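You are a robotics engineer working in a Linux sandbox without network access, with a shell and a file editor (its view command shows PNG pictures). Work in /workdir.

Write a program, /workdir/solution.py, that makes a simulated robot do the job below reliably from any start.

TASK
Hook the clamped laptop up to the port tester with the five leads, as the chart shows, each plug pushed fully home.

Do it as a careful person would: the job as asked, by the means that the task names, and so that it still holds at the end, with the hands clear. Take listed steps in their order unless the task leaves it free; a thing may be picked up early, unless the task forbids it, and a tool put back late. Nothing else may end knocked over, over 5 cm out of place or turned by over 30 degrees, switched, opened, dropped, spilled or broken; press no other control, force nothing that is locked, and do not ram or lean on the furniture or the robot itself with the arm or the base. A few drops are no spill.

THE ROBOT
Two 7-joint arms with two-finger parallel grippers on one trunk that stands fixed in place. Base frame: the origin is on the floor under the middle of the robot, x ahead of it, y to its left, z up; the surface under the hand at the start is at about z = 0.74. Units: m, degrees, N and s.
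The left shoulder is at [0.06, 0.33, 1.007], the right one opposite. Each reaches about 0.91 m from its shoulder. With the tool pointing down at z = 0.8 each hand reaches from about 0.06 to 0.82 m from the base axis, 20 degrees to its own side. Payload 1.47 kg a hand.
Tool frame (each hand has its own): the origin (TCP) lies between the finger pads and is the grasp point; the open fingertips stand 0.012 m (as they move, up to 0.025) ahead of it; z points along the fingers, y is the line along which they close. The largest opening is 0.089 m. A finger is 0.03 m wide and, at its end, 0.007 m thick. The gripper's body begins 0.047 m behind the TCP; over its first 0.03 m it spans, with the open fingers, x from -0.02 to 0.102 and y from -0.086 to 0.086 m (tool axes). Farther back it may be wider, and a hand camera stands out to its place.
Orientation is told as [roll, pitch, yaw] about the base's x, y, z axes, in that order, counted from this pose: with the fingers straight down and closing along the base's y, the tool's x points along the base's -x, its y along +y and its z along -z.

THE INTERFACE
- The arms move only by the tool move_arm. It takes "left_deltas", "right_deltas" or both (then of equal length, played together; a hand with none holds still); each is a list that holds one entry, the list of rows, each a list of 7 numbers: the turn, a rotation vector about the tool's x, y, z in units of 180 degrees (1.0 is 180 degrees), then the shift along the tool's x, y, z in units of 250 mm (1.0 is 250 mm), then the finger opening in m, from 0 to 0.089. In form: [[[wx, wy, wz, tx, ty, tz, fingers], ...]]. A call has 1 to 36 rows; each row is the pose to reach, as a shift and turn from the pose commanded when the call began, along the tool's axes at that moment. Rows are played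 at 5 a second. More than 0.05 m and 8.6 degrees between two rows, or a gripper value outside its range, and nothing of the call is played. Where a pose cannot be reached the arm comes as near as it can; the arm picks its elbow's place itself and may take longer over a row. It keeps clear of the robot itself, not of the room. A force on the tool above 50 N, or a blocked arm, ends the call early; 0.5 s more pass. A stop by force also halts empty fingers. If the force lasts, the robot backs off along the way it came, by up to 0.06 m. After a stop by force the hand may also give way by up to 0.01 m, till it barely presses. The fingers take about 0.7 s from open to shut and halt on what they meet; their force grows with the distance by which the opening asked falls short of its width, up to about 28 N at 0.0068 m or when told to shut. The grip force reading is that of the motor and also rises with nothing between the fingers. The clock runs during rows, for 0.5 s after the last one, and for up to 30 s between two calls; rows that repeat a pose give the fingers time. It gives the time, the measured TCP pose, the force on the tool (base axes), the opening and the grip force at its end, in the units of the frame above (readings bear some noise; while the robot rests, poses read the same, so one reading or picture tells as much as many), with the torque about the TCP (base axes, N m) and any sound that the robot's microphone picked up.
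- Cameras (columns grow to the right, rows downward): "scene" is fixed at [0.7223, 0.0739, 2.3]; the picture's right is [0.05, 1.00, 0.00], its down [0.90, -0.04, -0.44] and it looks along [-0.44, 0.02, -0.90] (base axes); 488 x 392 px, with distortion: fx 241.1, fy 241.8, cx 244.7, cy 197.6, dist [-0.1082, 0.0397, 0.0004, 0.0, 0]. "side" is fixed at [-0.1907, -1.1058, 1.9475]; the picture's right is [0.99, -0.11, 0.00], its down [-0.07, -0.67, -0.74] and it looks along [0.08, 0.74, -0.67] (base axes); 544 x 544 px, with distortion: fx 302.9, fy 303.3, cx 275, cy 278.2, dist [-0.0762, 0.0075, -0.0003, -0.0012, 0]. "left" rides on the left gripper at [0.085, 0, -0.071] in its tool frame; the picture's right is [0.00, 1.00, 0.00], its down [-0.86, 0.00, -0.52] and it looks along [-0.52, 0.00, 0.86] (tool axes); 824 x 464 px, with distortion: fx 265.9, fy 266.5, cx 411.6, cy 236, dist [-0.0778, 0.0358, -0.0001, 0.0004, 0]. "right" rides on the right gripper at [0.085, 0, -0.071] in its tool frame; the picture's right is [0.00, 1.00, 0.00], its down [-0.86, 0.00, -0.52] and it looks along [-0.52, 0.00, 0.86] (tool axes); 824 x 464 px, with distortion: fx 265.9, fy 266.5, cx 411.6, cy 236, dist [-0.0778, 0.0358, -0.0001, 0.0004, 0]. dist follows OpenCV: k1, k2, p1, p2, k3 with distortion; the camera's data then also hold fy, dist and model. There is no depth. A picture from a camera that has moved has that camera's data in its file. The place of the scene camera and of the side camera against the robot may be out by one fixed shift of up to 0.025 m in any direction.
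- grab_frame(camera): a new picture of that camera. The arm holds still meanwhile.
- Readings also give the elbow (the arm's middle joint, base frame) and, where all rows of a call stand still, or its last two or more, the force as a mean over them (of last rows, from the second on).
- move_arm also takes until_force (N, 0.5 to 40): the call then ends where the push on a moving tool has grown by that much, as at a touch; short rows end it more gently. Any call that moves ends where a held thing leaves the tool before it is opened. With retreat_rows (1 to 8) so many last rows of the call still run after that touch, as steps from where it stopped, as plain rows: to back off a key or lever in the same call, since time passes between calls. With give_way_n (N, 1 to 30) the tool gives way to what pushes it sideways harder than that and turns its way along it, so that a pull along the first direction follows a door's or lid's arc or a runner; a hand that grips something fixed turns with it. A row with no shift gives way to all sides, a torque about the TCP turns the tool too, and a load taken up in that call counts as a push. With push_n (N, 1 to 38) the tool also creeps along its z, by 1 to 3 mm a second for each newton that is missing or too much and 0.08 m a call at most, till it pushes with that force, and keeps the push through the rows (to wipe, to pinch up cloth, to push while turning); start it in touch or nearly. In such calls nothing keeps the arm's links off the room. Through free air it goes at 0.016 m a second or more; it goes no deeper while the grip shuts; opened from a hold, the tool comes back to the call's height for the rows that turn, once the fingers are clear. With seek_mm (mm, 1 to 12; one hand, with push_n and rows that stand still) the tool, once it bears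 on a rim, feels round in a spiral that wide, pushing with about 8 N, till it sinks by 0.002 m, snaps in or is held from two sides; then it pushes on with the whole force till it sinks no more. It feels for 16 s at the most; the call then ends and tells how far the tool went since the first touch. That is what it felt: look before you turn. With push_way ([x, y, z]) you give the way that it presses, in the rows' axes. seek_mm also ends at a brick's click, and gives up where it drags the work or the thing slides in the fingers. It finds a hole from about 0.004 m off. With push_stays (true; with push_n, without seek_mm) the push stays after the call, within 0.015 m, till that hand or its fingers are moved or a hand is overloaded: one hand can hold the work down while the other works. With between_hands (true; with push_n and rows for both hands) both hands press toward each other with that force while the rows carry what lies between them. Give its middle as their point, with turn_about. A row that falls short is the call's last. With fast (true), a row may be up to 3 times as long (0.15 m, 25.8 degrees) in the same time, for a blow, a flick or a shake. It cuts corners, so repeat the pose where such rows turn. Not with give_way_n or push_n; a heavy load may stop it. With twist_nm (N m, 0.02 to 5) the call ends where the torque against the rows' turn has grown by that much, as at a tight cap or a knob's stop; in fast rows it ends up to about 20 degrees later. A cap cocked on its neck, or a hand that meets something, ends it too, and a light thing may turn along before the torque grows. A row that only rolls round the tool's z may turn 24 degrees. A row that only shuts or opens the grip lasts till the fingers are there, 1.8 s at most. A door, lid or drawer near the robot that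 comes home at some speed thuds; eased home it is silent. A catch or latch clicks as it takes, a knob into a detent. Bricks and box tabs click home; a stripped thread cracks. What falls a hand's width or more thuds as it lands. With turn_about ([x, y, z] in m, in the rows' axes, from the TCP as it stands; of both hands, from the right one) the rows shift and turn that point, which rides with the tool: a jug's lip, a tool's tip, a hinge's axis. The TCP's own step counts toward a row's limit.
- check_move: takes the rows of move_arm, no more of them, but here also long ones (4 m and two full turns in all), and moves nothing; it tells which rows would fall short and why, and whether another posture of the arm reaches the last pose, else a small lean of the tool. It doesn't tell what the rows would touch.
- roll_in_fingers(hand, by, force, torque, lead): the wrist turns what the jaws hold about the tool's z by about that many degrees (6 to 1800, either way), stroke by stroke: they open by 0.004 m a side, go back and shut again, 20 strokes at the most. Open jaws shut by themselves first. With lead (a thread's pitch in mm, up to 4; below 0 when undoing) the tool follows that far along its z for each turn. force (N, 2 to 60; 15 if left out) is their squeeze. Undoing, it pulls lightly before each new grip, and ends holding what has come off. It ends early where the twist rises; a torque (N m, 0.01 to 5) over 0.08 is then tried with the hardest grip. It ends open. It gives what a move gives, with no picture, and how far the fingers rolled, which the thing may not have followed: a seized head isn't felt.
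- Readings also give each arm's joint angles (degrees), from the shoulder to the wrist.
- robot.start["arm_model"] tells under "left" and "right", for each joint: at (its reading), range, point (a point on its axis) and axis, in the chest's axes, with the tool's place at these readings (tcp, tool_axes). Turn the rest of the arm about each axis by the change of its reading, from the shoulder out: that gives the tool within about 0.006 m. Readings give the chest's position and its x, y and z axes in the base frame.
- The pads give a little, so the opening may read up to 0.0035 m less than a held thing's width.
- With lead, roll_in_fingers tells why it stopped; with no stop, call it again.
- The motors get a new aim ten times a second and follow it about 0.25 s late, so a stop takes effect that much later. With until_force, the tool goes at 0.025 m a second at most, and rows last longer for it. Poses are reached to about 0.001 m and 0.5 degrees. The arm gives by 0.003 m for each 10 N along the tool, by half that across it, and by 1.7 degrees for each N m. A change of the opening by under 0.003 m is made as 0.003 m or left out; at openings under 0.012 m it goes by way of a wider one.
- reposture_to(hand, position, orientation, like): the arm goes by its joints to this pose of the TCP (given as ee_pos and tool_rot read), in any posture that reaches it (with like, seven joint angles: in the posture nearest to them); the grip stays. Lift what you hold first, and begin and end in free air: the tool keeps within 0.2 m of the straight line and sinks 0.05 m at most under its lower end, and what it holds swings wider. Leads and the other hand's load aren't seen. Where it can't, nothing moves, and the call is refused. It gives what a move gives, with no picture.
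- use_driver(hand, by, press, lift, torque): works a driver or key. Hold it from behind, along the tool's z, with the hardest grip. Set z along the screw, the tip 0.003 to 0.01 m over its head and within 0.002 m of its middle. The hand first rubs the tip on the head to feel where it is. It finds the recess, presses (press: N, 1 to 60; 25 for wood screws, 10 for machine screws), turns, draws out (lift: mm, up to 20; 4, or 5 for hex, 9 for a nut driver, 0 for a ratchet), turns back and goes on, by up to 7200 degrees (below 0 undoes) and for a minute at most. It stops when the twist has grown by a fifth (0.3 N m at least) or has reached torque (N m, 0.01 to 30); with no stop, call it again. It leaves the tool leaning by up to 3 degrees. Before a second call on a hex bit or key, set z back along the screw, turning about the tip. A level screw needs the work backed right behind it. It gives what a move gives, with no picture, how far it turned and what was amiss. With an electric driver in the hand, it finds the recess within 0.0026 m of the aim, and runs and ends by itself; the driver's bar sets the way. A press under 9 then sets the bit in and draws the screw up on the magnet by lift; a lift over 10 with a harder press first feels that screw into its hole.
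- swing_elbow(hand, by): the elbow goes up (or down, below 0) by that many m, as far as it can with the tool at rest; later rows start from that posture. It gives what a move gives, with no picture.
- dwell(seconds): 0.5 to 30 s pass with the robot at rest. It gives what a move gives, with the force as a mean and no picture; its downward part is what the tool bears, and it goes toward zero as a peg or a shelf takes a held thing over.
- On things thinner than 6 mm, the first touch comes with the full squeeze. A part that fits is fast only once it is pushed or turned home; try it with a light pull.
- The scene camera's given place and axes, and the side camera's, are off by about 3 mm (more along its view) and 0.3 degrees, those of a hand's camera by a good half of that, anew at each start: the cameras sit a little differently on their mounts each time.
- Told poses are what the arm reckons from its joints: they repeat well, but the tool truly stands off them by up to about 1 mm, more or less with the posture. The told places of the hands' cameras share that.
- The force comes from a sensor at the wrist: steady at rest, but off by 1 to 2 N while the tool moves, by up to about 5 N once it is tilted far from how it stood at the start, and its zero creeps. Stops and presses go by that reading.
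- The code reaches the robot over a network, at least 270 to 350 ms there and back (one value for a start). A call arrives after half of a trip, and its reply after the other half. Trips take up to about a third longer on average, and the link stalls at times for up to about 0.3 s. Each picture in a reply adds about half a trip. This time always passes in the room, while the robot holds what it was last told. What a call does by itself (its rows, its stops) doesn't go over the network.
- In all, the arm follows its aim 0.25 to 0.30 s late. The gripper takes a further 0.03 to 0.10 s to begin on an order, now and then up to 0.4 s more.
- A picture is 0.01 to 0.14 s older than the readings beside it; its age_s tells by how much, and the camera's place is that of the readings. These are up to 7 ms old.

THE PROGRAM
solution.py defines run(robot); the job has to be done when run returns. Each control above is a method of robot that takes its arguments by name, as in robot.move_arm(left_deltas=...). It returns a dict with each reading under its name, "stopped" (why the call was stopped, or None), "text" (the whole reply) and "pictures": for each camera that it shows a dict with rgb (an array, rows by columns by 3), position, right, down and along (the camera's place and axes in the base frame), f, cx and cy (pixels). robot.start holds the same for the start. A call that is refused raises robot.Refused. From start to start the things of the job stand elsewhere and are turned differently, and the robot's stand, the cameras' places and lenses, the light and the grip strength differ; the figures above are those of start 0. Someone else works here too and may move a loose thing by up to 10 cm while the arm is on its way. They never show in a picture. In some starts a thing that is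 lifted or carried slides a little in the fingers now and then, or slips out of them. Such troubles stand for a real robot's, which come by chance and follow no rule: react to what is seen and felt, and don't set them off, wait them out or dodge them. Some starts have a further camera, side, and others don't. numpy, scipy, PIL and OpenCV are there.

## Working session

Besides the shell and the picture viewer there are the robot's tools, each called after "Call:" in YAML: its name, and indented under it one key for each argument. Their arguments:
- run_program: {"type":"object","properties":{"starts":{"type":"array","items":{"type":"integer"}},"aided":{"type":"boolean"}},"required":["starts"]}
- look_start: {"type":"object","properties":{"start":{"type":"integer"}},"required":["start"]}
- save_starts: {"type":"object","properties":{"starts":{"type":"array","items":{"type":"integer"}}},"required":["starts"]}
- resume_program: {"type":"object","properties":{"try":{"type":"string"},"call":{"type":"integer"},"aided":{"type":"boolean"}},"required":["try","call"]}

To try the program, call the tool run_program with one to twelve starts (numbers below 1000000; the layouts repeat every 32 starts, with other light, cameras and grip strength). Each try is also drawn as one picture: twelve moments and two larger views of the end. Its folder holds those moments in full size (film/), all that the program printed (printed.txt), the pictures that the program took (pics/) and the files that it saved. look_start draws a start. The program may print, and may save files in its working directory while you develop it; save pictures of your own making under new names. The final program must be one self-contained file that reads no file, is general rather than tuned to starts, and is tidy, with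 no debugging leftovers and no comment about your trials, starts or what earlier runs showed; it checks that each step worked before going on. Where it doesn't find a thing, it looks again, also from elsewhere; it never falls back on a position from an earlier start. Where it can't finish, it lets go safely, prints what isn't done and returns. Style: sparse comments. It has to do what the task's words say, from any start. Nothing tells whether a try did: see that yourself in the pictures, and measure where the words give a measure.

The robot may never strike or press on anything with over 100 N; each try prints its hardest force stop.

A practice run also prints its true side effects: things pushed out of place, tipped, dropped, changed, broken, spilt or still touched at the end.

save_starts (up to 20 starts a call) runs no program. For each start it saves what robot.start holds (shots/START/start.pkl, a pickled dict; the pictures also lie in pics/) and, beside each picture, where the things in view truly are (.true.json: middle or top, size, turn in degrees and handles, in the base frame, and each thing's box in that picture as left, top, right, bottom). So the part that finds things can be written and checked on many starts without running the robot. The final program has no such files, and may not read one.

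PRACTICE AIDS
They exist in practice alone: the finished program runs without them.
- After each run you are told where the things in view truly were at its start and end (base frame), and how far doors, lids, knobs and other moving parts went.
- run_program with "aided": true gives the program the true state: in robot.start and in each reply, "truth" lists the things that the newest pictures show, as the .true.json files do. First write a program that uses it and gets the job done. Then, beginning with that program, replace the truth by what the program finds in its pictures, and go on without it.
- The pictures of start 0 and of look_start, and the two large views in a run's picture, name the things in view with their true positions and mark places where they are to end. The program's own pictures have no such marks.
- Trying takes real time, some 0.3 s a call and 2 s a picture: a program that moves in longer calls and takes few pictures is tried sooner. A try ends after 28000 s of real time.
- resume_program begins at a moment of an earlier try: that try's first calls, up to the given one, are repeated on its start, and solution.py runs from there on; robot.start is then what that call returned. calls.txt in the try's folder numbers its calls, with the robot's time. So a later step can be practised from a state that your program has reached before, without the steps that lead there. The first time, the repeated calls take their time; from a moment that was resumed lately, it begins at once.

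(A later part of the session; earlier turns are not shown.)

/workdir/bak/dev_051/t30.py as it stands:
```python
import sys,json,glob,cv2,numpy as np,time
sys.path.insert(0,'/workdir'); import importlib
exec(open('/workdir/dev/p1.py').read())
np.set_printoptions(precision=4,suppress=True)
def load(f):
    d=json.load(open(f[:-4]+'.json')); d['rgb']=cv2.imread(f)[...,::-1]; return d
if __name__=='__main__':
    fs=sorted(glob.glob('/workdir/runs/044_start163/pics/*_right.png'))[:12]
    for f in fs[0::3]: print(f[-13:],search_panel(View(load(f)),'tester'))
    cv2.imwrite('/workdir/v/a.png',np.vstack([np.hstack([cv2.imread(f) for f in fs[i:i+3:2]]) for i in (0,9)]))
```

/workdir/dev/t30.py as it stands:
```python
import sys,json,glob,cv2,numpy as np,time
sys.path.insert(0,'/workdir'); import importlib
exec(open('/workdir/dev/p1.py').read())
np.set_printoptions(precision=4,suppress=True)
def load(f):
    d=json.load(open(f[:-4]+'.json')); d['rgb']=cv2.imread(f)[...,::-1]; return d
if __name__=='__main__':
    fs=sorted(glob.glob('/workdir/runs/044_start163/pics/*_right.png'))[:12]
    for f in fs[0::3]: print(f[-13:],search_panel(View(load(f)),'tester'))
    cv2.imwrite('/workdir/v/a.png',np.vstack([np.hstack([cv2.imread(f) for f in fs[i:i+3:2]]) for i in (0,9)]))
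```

Call:
run_program:
  starts: [134630,416828,644236,577131,510178,737604,14188,115981,534713,683543,417334,178138]

```text
start 134630: the program ran to its end; ended at 742 s after 349 calls; force stops 0; side effects: none; picture: runs/064_start134630/film.png
truly, at the start (base frame, m): power lead middle [0.378, 0.031, 0.743]; power plug middle [0.507, 0.078, 0.746], turned -82.0 degrees; power plug middle [0.516, 0.021, 0.746], turned -82.0 degrees; network lead middle [0.42, -0.331, 0.743]; network plug middle [0.541, -0.262, 0.747], turned -72.0 degrees; network plug middle [0.558, -0.318, 0.747], turned -72.0 degrees; video lead middle [0.462, -0.028, 0.743]; video plug middle [0.604, -0.018, 0.746], turned -115.0 degrees; video plug middle [0.579, -0.07, 0.746], turned -115.0 degrees; data lead middle [0.452, 0.302, 0.743]; data plug middle [0.575, 0.24, 0.745], turned -129.0 degrees; data plug middle [0.538, 0.195, 0.745], turned -129.0 degrees; sound lead middle [0.462, -0.229, 0.743]; sound plug middle [0.566, -0.136, 0.745], turned -60.0 degrees; sound plug middle [0.595, -0.187, 0.745], turned -60.0 degrees
truly, at the end (base frame, m): power lead middle [0.569, 0.03, 0.759]; power plug middle [0.671, 0.193, 0.782], turned -90.0 degrees; power plug middle [0.671, -0.134, 0.782], turned -90.0 degrees; network lead middle [0.568, -0.004, 0.762]; network plug middle [0.672, 0.159, 0.781], turned -90.0 degrees; network plug middle [0.672, -0.166, 0.781], turned -90.0 degrees; video lead middle [0.572, -0.042, 0.757]; video plug middle [0.67, 0.127, 0.781], turned -90.0 degrees; video plug middle [0.67, -0.2, 0.782], turned -89.0 degrees; data lead middle [0.58, -0.086, 0.765]; data plug middle [0.67, 0.093, 0.782], turned -90.0 degrees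; data plug middle [0.67, -0.265, 0.782], turned -90.0 degrees; sound lead middle [0.579, -0.119, 0.763]; sound plug middle [0.673, 0.061, 0.782], turned -89.0 degrees; sound plug middle [0.673, -0.299, 0.782], turned -90.0 degrees; swab tube middle [0.675, -0.437, 0.784], turned -90.0 degrees

start 416828: the program ran to its end; ended at 796 s after 388 calls; force stops 0; side effects: none; picture: runs/064_start416828/film.png
truly, at the start (base frame, m): power lead middle [0.475, 0.104, 0.743]; power plug middle [0.608, 0.14, 0.746], turned -87.0 degrees; power plug middle [0.611, 0.082, 0.746], turned -87.0 degrees; network lead middle [0.477, -0.253, 0.743]; network plug middle [0.614, -0.228, 0.747], turned -92.0 degrees; network plug middle [0.612, -0.286, 0.747], turned -92.0 degrees; video lead middle [0.466, -0.007, 0.743]; video plug middle [0.603, -0.012, 0.746], turned -104.0 degrees; video plug middle [0.589, -0.068, 0.746], turned -104.0 degrees; data lead middle [0.579, 0.204, 0.743]; data plug middle [0.707, 0.175, 0.745], turned -106.0 degrees; data plug middle [0.691, 0.119, 0.745], turned -106.0 degrees; sound lead middle [0.55, -0.143, 0.743]; sound plug middle [0.684, -0.102, 0.745], turned -85.0 degrees; sound plug middle [0.689, -0.16, 0.745], turned -85.0 degrees; screen cloth middle [0.525, -0.525, 0.756], its own corners [[0.497, -0.408, 0.741], [0.529, -0.502, 0.741], [0.615, -0.65, 0.743], [0.46, -0.497, 0.742]], 28% lying open
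truly, at the end (base frame, m): power lead middle [0.619, 0.08, 0.759]; power plug middle [0.721, 0.243, 0.782], turned -90.0 degrees; power plug middle [0.721, -0.084, 0.781], turned -90.0 degrees; network lead middle [0.618, 0.046, 0.763]; network plug middle [0.722, 0.21, 0.782], turned -90.0 degrees; network plug middle [0.722, -0.117, 0.781], turned -90.0 degrees; video lead middle [0.62, 0.014, 0.758]; video plug middle [0.72, 0.176, 0.782], turned -88.0 degrees; video plug middle [0.72, -0.15, 0.782], turned -89.0 degrees; data lead middle [0.629, -0.034, 0.764]; data plug middle [0.72, 0.143, 0.782], turned -90.0 degrees; data plug middle [0.72, -0.215, 0.781], turned -90.0 degrees; sound lead middle [0.629, -0.069, 0.762]; sound plug middle [0.723, 0.111, 0.782], turned -90.0 degrees; sound plug middle [0.723, -0.249, 0.782], turned -90.0 degrees; swab tube middle [0.725, -0.387, 0.784], turned -90.0 degrees

start 644236: the program ran to its end; ended at 808 s after 380 calls; force stops 0; side effects: none; picture: runs/064_start644236/film.png
truly, at the start (base frame, m): power lead middle [0.456, 0.115, 0.743]; power plug middle [0.585, 0.162, 0.746], turned -82.0 degrees; power plug middle [0.593, 0.104, 0.746], turned -82.0 degrees; network lead middle [0.571, -0.348, 0.743]; network plug middle [0.695, -0.285, 0.747], turned -75.0 degrees; network plug middle [0.71, -0.341, 0.747], turned -75.0 degrees; video lead middle [0.488, -0.059, 0.744]; video plug middle [0.615, -0.002, 0.746], turned -69.0 degrees; video plug middle [0.617, -0.039, 0.746], turned -70.0 degrees; data lead middle [0.487, 0.238, 0.743]; data plug middle [0.606, 0.306, 0.745], turned -73.0 degrees; data plug middle [0.623, 0.25, 0.745], turned -73.0 degrees; sound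 lead middle [0.542, -0.128, 0.743]; sound plug middle [0.682, -0.12, 0.745], turned -95.0 degrees; sound plug middle [0.673, -0.177, 0.745], turned -99.0 degrees
truly, at the end (base frame, m): power lead middle [0.619, 0.08, 0.759]; power plug middle [0.72, 0.243, 0.781], turned -90.0 degrees; power plug middle [0.721, -0.084, 0.781], turned -90.0 degrees; network lead middle [0.618, 0.046, 0.763]; network plug middle [0.722, 0.21, 0.782], turned -90.0 degrees; network plug middle [0.722, -0.116, 0.782], turned -90.0 degrees; video lead middle [0.62, 0.013, 0.758]; video plug middle [0.72, 0.176, 0.782], turned -89.0 degrees; video plug middle [0.72, -0.15, 0.782], turned -89.0 degrees; data lead middle [0.63, -0.036, 0.764]; data plug middle [0.72, 0.143, 0.781], turned -90.0 degrees; data plug middle [0.72, -0.216, 0.781], turned -90.0 degrees; sound lead middle [0.63, -0.069, 0.762]; sound plug middle [0.723, 0.111, 0.782], turned -89.0 degrees; sound plug middle [0.723, -0.248, 0.782], turned -91.0 degrees; swab tube middle [0.725, -0.387, 0.784], turned -90.0 degrees

start 577131: the program ran to its end; ended at 865 s after 414 calls; force stops 0; side effects: none; picture: runs/064_start577131/film.png
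truly, at the start (base frame, m): power lead middle [0.573, 0.091, 0.743]; power plug middle [0.703, 0.136, 0.746], turned -83.0 degrees; power plug middle [0.71, 0.078, 0.746], turned -83.0 degrees; network lead middle [0.596, -0.443, 0.744]; network plug middle [0.689, -0.339, 0.747], turned -54.0 degrees; network plug middle [0.723, -0.386, 0.747], turned -54.0 degrees; video lead middle [0.488, -0.025, 0.743]; video plug middle [0.625, -0.04, 0.746], turned -109.0 degrees; video plug middle [0.606, -0.095, 0.746], turned -109.0 degrees; data lead middle [0.574, 0.275, 0.743]; data plug middle [0.711, 0.277, 0.745], turned -101.0 degrees; data plug middle [0.7, 0.22, 0.745], turned -101.0 degrees; sound lead middle [0.51, -0.207, 0.743]; sound plug middle [0.644, -0.169, 0.745], turned -86.0 degrees; sound plug middle [0.648, -0.227, 0.745], turned -86.0 degrees
truly, at the end (base frame, m): power lead middle [0.619, 0.031, 0.761]; power plug middle [0.721, 0.192, 0.782], turned -89.0 degrees; power plug middle [0.721, -0.134, 0.781], turned -90.0 degrees; network lead middle [0.619, -0.003, 0.766]; network plug middle [0.722, 0.16, 0.782], turned -90.0 degrees; network plug middle [0.723, -0.167, 0.782], turned -90.0 degrees; video lead middle [0.621, -0.036, 0.758]; video plug middle [0.72, 0.126, 0.782], turned -90.0 degrees; video plug middle [0.72, -0.2, 0.782], turned -89.0 degrees; data lead middle [0.631, -0.088, 0.764]; data plug middle [0.72, 0.093, 0.781], turned -90.0 degrees; data plug middle [0.72, -0.266, 0.781], turned -90.0 degrees; sound lead middle [0.63, -0.119, 0.761]; sound plug middle [0.723, 0.061, 0.782], turned -89.0 degrees; sound plug middle [0.723, -0.299, 0.782], turned -90.0 degrees; screen cloth middle [0.514, -0.126, 0.752], its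 own corners [[0.55, 0.045, 0.75], [0.536, -0.101, 0.741], [0.571, -0.274, 0.741], [0.397, -0.203, 0.741]], 37% lying open
Not right: a lead is caught in something loose and has drawn it out of place.

start 510178: the program ran to its end; ended at 781 s after 374 calls; force stops 0; side effects: none; picture: runs/064_start510178/film.png
truly, at the start (base frame, m): power lead middle [0.524, 0.046, 0.743]; power plug middle [0.659, 0.069, 0.746], turned -92.0 degrees; power plug middle [0.657, 0.011, 0.746], turned -92.0 degrees; network lead middle [0.443, -0.361, 0.743]; network plug middle [0.558, -0.283, 0.747], turned -68.0 degrees; network plug middle [0.58, -0.337, 0.747], turned -68.0 degrees; video lead middle [0.426, -0.106, 0.744]; video plug middle [0.529, -0.049, 0.746], turned -90.0 degrees; video plug middle [0.579, -0.101, 0.746], turned -82.0 degrees; data lead middle [0.381, 0.181, 0.743]; data plug middle [0.518, 0.173, 0.745], turned -105.0 degrees; data plug middle [0.502, 0.117, 0.745], turned -105.0 degrees; sound lead middle [0.487, -0.155, 0.743]; sound plug middle [0.631, -0.149, 0.745], turned -101.0 degrees; sound plug middle [0.612, -0.205, 0.745], turned -89.0 degrees; swab tube middle [0.675, -0.487, 0.784], turned -90.0 degrees
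truly, at the end (base frame, m): power lead middle [0.569, -0.02, 0.76]; power plug middle [0.671, 0.142, 0.781], turned -90.0 degrees; power plug middle [0.671, -0.184, 0.781], turned -90.0 degrees; network lead middle [0.569, -0.054, 0.762]; network plug middle [0.673, 0.109, 0.782], turned -90.0 degrees; network plug middle [0.672, -0.217, 0.782], turned -90.0 degrees; video lead middle [0.571, -0.087, 0.757]; video plug middle [0.67, 0.076, 0.782], turned -90.0 degrees; video plug middle [0.67, -0.25, 0.782], turned -90.0 degrees; data lead middle [0.58, -0.136, 0.765]; data plug middle [0.67, 0.043, 0.782], turned -90.0 degrees; data plug middle [0.67, -0.316, 0.782], turned -90.0 degrees; sound lead middle [0.582, -0.163, 0.762]; sound plug middle [0.673, 0.01, 0.782], turned -89.0 degrees; sound plug middle [0.673, -0.349, 0.782], turned -90.0 degrees; swab tube middle [0.675, -0.487, 0.784], turned -90.0 degrees

start 737604: the program ran to its end; ended at 999 s after 467 calls; force stops 0; side effects: none; picture: runs/064_start737604/film.png
truly, at the start (base frame, m): power lead middle [0.298, -0.005, 0.741]; power plug middle [0.433, 0.019, 0.746], turned -92.0 degrees; power plug middle [0.431, -0.039, 0.746], turned -92.0 degrees; network lead middle [0.438, -0.336, 0.744]; network plug middle [0.577, -0.317, 0.747], turned -92.0 degrees; network plug middle [0.571, -0.374, 0.747], turned -92.0 degrees; video lead middle [0.383, 0.006, 0.745]; video plug middle [0.518, -0.008, 0.746], turned -112.0 degrees; video plug middle [0.497, -0.062, 0.746], turned -112.0 degrees; data lead middle [0.479, 0.095, 0.743]; data plug middle [0.6, 0.159, 0.745], turned -75.0 degrees; data plug middle [0.615, 0.103, 0.745], turned -75.0 degrees; sound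 lead middle [0.421, -0.26, 0.744]; sound plug middle [0.52, -0.163, 0.745], turned -54.0 degrees; sound plug middle [0.554, -0.21, 0.745], turned -58.0 degrees; swab tube middle [0.625, -0.437, 0.784], turned -90.0 degrees
truly, at the end (base frame, m): power lead middle [0.519, 0.03, 0.759]; power plug middle [0.621, 0.192, 0.782], turned -90.0 degrees; power plug middle [0.621, -0.134, 0.782], turned -90.0 degrees; network lead middle [0.518, -0.004, 0.761]; network plug middle [0.622, 0.159, 0.781], turned -90.0 degrees; network plug middle [0.622, -0.167, 0.782], turned -90.0 degrees; video lead middle [0.52, -0.044, 0.758]; video plug middle [0.62, 0.126, 0.782], turned -89.0 degrees; video plug middle [0.62, -0.2, 0.782], turned -89.0 degrees; data lead middle [0.531, -0.086, 0.763]; data plug middle [0.62, 0.093, 0.781], turned -90.0 degrees; data plug middle [0.62, -0.266, 0.782], turned -90.0 degrees; sound lead middle [0.537, -0.117, 0.77]; sound plug middle [0.623, 0.06, 0.782], turned -90.0 degrees; sound plug middle [0.623, -0.299, 0.782], turned 90.0 degrees; swab tube middle [0.625, -0.437, 0.784], turned -90.0 degrees

start 14188: the program ran to its end; ended at 827 s after 373 calls; force stops 0; side effects: none; picture: runs/064_start14188/film.png
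truly, at the start (base frame, m): power lead middle [0.456, 0.115, 0.743]; power plug middle [0.585, 0.162, 0.746], turned -82.0 degrees; power plug middle [0.593, 0.104, 0.746], turned -82.0 degrees; network lead middle [0.571, -0.348, 0.743]; network plug middle [0.695, -0.285, 0.747], turned -75.0 degrees; network plug middle [0.71, -0.341, 0.747], turned -75.0 degrees; video lead middle [0.488, -0.059, 0.744]; video plug middle [0.615, -0.002, 0.746], turned -69.0 degrees; video plug middle [0.617, -0.039, 0.746], turned -70.0 degrees; data lead middle [0.487, 0.238, 0.743]; data plug middle [0.606, 0.306, 0.745], turned -73.0 degrees; data plug middle [0.623, 0.25, 0.745], turned -73.0 degrees; sound lead middle [0.542, -0.128, 0.743]; sound plug middle [0.682, -0.12, 0.745], turned -95.0 degrees; sound plug middle [0.673, -0.177, 0.745], turned -99.0 degrees; screen cloth middle [0.525, -0.525, 0.756], its own corners [[0.497, -0.408, 0.741], [0.529, -0.502, 0.741], [0.615, -0.65, 0.743], [0.46, -0.497, 0.742]], 28% lying open
truly, at the end (base frame, m): power lead middle [0.619, 0.079, 0.759]; power plug middle [0.72, 0.243, 0.781], turned -90.0 degrees; power plug middle [0.721, -0.084, 0.781], turned -90.0 degrees; network lead middle [0.619, 0.046, 0.763]; network plug middle [0.722, 0.209, 0.782], turned -90.0 degrees; network plug middle [0.722, -0.117, 0.782], turned -89.0 degrees; video lead middle [0.62, 0.013, 0.758]; video plug middle [0.72, 0.176, 0.782], turned -87.0 degrees; video plug middle [0.72, -0.15, 0.782], turned -89.0 degrees; data lead middle [0.63, -0.036, 0.764]; data plug middle [0.72, 0.144, 0.782], turned -90.0 degrees; data plug middle [0.72, -0.215, 0.781], turned -90.0 degrees; sound lead middle [0.63, -0.07, 0.762]; sound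 plug middle [0.723, 0.111, 0.782], turned -89.0 degrees; sound plug middle [0.723, -0.249, 0.782], turned -90.0 degrees; swab tube middle [0.725, -0.387, 0.784], turned -90.0 degrees

start 115981: the program ran to its end; ended at 859 s after 402 calls; force stops 0; side effects: none; picture: runs/064_start115981/film.png
truly, at the start (base frame, m): power lead middle [0.359, 0.096, 0.742]; power plug middle [0.492, 0.124, 0.746], turned -86.0 degrees; power plug middle [0.495, 0.07, 0.746], turned -87.0 degrees; network lead middle [0.469, -0.279, 0.743]; network plug middle [0.601, -0.236, 0.747], turned -84.0 degrees; network plug middle [0.607, -0.294, 0.747], turned -84.0 degrees; video lead middle [0.475, 0.026, 0.744]; video plug middle [0.611, 0.029, 0.746], turned -99.0 degrees; video plug middle [0.602, -0.028, 0.746], turned -99.0 degrees; data lead middle [0.493, 0.15, 0.743]; data plug middle [0.611, 0.184, 0.745], turned -67.0 degrees; data plug middle [0.634, 0.13, 0.745], turned -67.0 degrees; sound lead middle [0.492, -0.115, 0.743]; sound plug middle [0.631, -0.127, 0.745], turned -107.0 degrees; sound plug middle [0.614, -0.183, 0.745], turned -107.0 degrees; swab tube middle [0.675, -0.387, 0.784], turned -90.0 degrees
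truly, at the end (base frame, m): power lead middle [0.572, 0.079, 0.76]; power plug middle [0.671, -0.084, 0.781], turned 90.0 degrees; power plug middle [0.671, 0.243, 0.781], turned 90.0 degrees; network lead middle [0.568, 0.046, 0.762]; network plug middle [0.672, 0.21, 0.782], turned -90.0 degrees; network plug middle [0.672, -0.117, 0.782], turned -90.0 degrees; video lead middle [0.57, 0.014, 0.757]; video plug middle [0.67, 0.176, 0.782], turned -89.0 degrees; video plug middle [0.67, -0.149, 0.781], turned -90.0 degrees; data lead middle [0.582, -0.032, 0.765]; data plug middle [0.67, 0.144, 0.782], turned -90.0 degrees; data plug middle [0.671, -0.216, 0.782], turned -90.0 degrees; sound lead middle [0.58, -0.069, 0.762]; sound plug middle [0.673, 0.111, 0.782], turned -90.0 degrees; sound plug middle [0.673, -0.249, 0.782], turned -90.0 degrees; swab tube middle [0.675, -0.387, 0.784], turned -90.0 degrees

start 534713: the program ran to its end; ended at 780 s after 370 calls; force stops 0; side effects: none; picture: runs/064_start534713/film.png
truly, at the start (base frame, m): power lead middle [0.36, 0.118, 0.743]; power plug middle [0.488, 0.168, 0.746], turned -81.0 degrees; power plug middle [0.497, 0.11, 0.746], turned -81.0 degrees; network lead middle [0.391, -0.258, 0.743]; network plug middle [0.529, -0.245, 0.747], turned -97.0 degrees; network plug middle [0.523, -0.302, 0.747], turned -97.0 degrees; video lead middle [0.457, -0.077, 0.746]; video plug middle [0.522, 0.049, 0.746], turned -43.0 degrees; video plug middle [0.562, 0.006, 0.747], turned -39.0 degrees; data lead middle [0.478, 0.246, 0.743]; data plug middle [0.601, 0.306, 0.745], turned -76.0 degrees; data plug middle [0.615, 0.25, 0.745], turned -76.0 degrees; sound lead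 middle [0.441, -0.036, 0.743]; sound plug middle [0.577, -0.064, 0.745], turned -111.0 degrees; sound plug middle [0.555, -0.119, 0.745], turned -110.0 degrees; swab tube middle [0.625, -0.387, 0.784], turned -90.0 degrees
truly, at the end (base frame, m): power lead middle [0.519, 0.08, 0.76]; power plug middle [0.62, 0.243, 0.781], turned -90.0 degrees; power plug middle [0.621, -0.084, 0.782], turned -90.0 degrees; network lead middle [0.519, 0.046, 0.762]; network plug middle [0.622, 0.209, 0.782], turned -90.0 degrees; network plug middle [0.623, -0.117, 0.782], turned -90.0 degrees; video lead middle [0.519, 0.012, 0.76]; video plug middle [0.62, 0.176, 0.782], turned -88.0 degrees; video plug middle [0.62, -0.15, 0.782], turned -89.0 degrees; data lead middle [0.53, -0.036, 0.765]; data plug middle [0.62, 0.144, 0.782], turned -90.0 degrees; data plug middle [0.62, -0.216, 0.781], turned -90.0 degrees; sound lead middle [0.53, -0.07, 0.76]; sound plug middle [0.623, 0.111, 0.782], turned -89.0 degrees; sound plug middle [0.623, -0.248, 0.782], turned -91.0 degrees; swab tube middle [0.625, -0.387, 0.784], turned -90.0 degrees

start 683543: the program ran to its end; ended at 1058 s after 491 calls; force stops 0; side effects: none; picture: runs/064_start683543/film.png
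truly, at the start (base frame, m): power lead middle [0.377, 0.13, 0.744]; power plug middle [0.493, 0.207, 0.746], turned -68.0 degrees; power plug middle [0.502, 0.171, 0.746], turned -61.0 degrees; network lead middle [0.444, -0.245, 0.743]; network plug middle [0.567, -0.182, 0.747], turned -75.0 degrees; network plug middle [0.583, -0.238, 0.747], turned -75.0 degrees; video lead middle [0.388, 0.102, 0.745]; video plug middle [0.519, 0.067, 0.746], turned -122.0 degrees; video plug middle [0.495, 0.016, 0.746], turned -110.0 degrees; data lead middle [0.398, 0.3, 0.743]; data plug middle [0.533, 0.322, 0.745], turned -93.0 degrees; data plug middle [0.531, 0.265, 0.745], turned -93.0 degrees; sound lead middle [0.437, -0.059, 0.743]; sound plug middle [0.573, -0.027, 0.745], turned -89.0 degrees; sound plug middle [0.574, -0.085, 0.745], turned -89.0 degrees; swab tube middle [0.625, -0.337, 0.784], turned -90.0 degrees
truly, at the end (base frame, m): power lead middle [0.518, 0.131, 0.762]; power plug middle [0.621, -0.033, 0.782], turned 89.0 degrees; power plug middle [0.621, 0.293, 0.782], turned 90.0 degrees; network lead middle [0.519, 0.096, 0.761]; network plug middle [0.622, 0.259, 0.782], turned -90.0 degrees; network plug middle [0.622, -0.066, 0.782], turned -90.0 degrees; video lead middle [0.519, 0.063, 0.76]; video plug middle [0.62, 0.226, 0.782], turned -89.0 degrees; video plug middle [0.62, -0.1, 0.782], turned -89.0 degrees; data lead middle [0.53, 0.014, 0.763]; data plug middle [0.62, 0.193, 0.781], turned -90.0 degrees; data plug middle [0.62, -0.166, 0.781], turned -90.0 degrees; sound lead middle [0.53, -0.019, 0.76]; sound plug middle [0.623, 0.161, 0.782], turned -90.0 degrees; sound plug middle [0.623, -0.199, 0.782], turned -91.0 degrees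; swab tube middle [0.625, -0.337, 0.784], turned -90.0 degrees

start 417334: the program ran to its end; ended at 787 s after 377 calls; force stops 0; side effects: none; picture: runs/064_start417334/film.png
truly, at the start (base frame, m): power lead middle [0.512, 0.231, 0.744]; power plug middle [0.648, 0.224, 0.746], turned -105.0 degrees; power plug middle [0.633, 0.168, 0.746], turned -105.0 degrees; network lead middle [0.469, -0.21, 0.743]; network plug middle [0.608, -0.208, 0.747], turned -101.0 degrees; network plug middle [0.596, -0.265, 0.747], turned -101.0 degrees; video lead middle [0.482, -0.012, 0.743]; video plug middle [0.603, 0.053, 0.746], turned -74.0 degrees; video plug middle [0.619, -0.003, 0.746], turned -74.0 degrees; data lead middle [0.372, 0.221, 0.742]; data plug middle [0.478, 0.308, 0.745], turned -63.0 degrees; data plug middle [0.505, 0.257, 0.745], turned -63.0 degrees; sound lead middle [0.438, -0.116, 0.743]; sound plug middle [0.572, -0.075, 0.745], turned -85.0 degrees; sound plug middle [0.577, -0.133, 0.745], turned -85.0 degrees; swab tube middle [0.675, -0.337, 0.784], turned -90.0 degrees
truly, at the end (base frame, m): power lead middle [0.567, 0.13, 0.759]; power plug middle [0.67, 0.293, 0.781], turned -90.0 degrees; power plug middle [0.671, -0.034, 0.782], turned -90.0 degrees; network lead middle [0.568, 0.096, 0.763]; network plug middle [0.672, 0.259, 0.781], turned -90.0 degrees; network plug middle [0.672, -0.067, 0.782], turned -90.0 degrees; video lead middle [0.57, 0.063, 0.758]; video plug middle [0.67, 0.226, 0.782], turned -89.0 degrees; video plug middle [0.67, -0.1, 0.782], turned -89.0 degrees; data lead middle [0.58, 0.014, 0.764]; data plug middle [0.67, 0.193, 0.781], turned -90.0 degrees; data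 plug middle [0.67, -0.166, 0.781], turned -90.0 degrees; sound lead middle [0.58, -0.02, 0.761]; sound plug middle [0.673, 0.161, 0.782], turned -89.0 degrees; sound plug middle [0.673, -0.199, 0.782], turned -90.0 degrees; swab tube middle [0.675, -0.337, 0.784], turned -90.0 degrees

start 178138: the program ran to its end; ended at 994 s after 472 calls; force stops 0; side effects: none; picture: runs/064_start178138/film.png
truly, at the start (base frame, m): power lead middle [0.302, -0.057, 0.741]; power plug middle [0.424, 0.006, 0.746], turned -74.0 degrees; power plug middle [0.439, -0.049, 0.746], turned -74.0 degrees; network lead middle [0.446, -0.418, 0.743]; network plug middle [0.548, -0.323, 0.747], turned -59.0 degrees; network plug middle [0.578, -0.373, 0.747], turned -59.0 degrees; video lead middle [0.465, -0.006, 0.743]; video plug middle [0.599, -0.034, 0.746], turned -114.0 degrees; video plug middle [0.576, -0.087, 0.746], turned -114.0 degrees; data lead middle [0.462, 0.304, 0.743]; data plug middle [0.586, 0.247, 0.745], turned -127.0 degrees; data plug middle [0.551, 0.2, 0.745], turned -127.0 degrees; sound lead middle [0.419, -0.228, 0.743]; sound plug middle [0.529, -0.142, 0.745], turned -63.0 degrees; sound plug middle [0.555, -0.193, 0.745], turned -63.0 degrees; swab tube middle [0.625, -0.437, 0.784], turned -90.0 degrees
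truly, at the end (base frame, m): power lead middle [0.52, 0.029, 0.758]; power plug middle [0.621, 0.193, 0.782], turned -90.0 degrees; power plug middle [0.621, -0.134, 0.781], turned -90.0 degrees; network lead middle [0.52, -0.009, 0.764]; network plug middle [0.622, 0.159, 0.782], turned -90.0 degrees; network plug middle [0.622, -0.167, 0.782], turned -88.0 degrees; video lead middle [0.52, -0.036, 0.759]; video plug middle [0.62, 0.126, 0.782], turned -89.0 degrees; video plug middle [0.62, -0.2, 0.781], turned -90.0 degrees; data lead middle [0.53, -0.086, 0.762]; data plug middle [0.62, 0.093, 0.781], turned -90.0 degrees; data plug middle [0.621, -0.266, 0.781], turned -90.0 degrees; sound lead middle [0.53, -0.12, 0.761]; sound plug middle [0.623, 0.06, 0.782], turned -89.0 degrees; sound plug middle [0.623, -0.299, 0.782], turned -90.0 degrees; screen cloth middle [0.438, -0.239, 0.752], its own corners [[0.469, -0.057, 0.761], [0.435, -0.221, 0.741], [0.533, -0.379, 0.741], [0.326, -0.271, 0.741]], 37% lying open
Not right: a lead is caught in something loose and has drawn it out of place.
```

```bash
cd /workdir; python dev/chk.py 064; python -c "import random; r=random.SystemRandom(); s=[r.randrange(4000,1000000) for _ in range(12)]; print(s)"
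```

```text
[990617, 125081, 258025, 160786, 508010, 855139, 521338, 282231, 58984, 681755, 953624, 392807]
```

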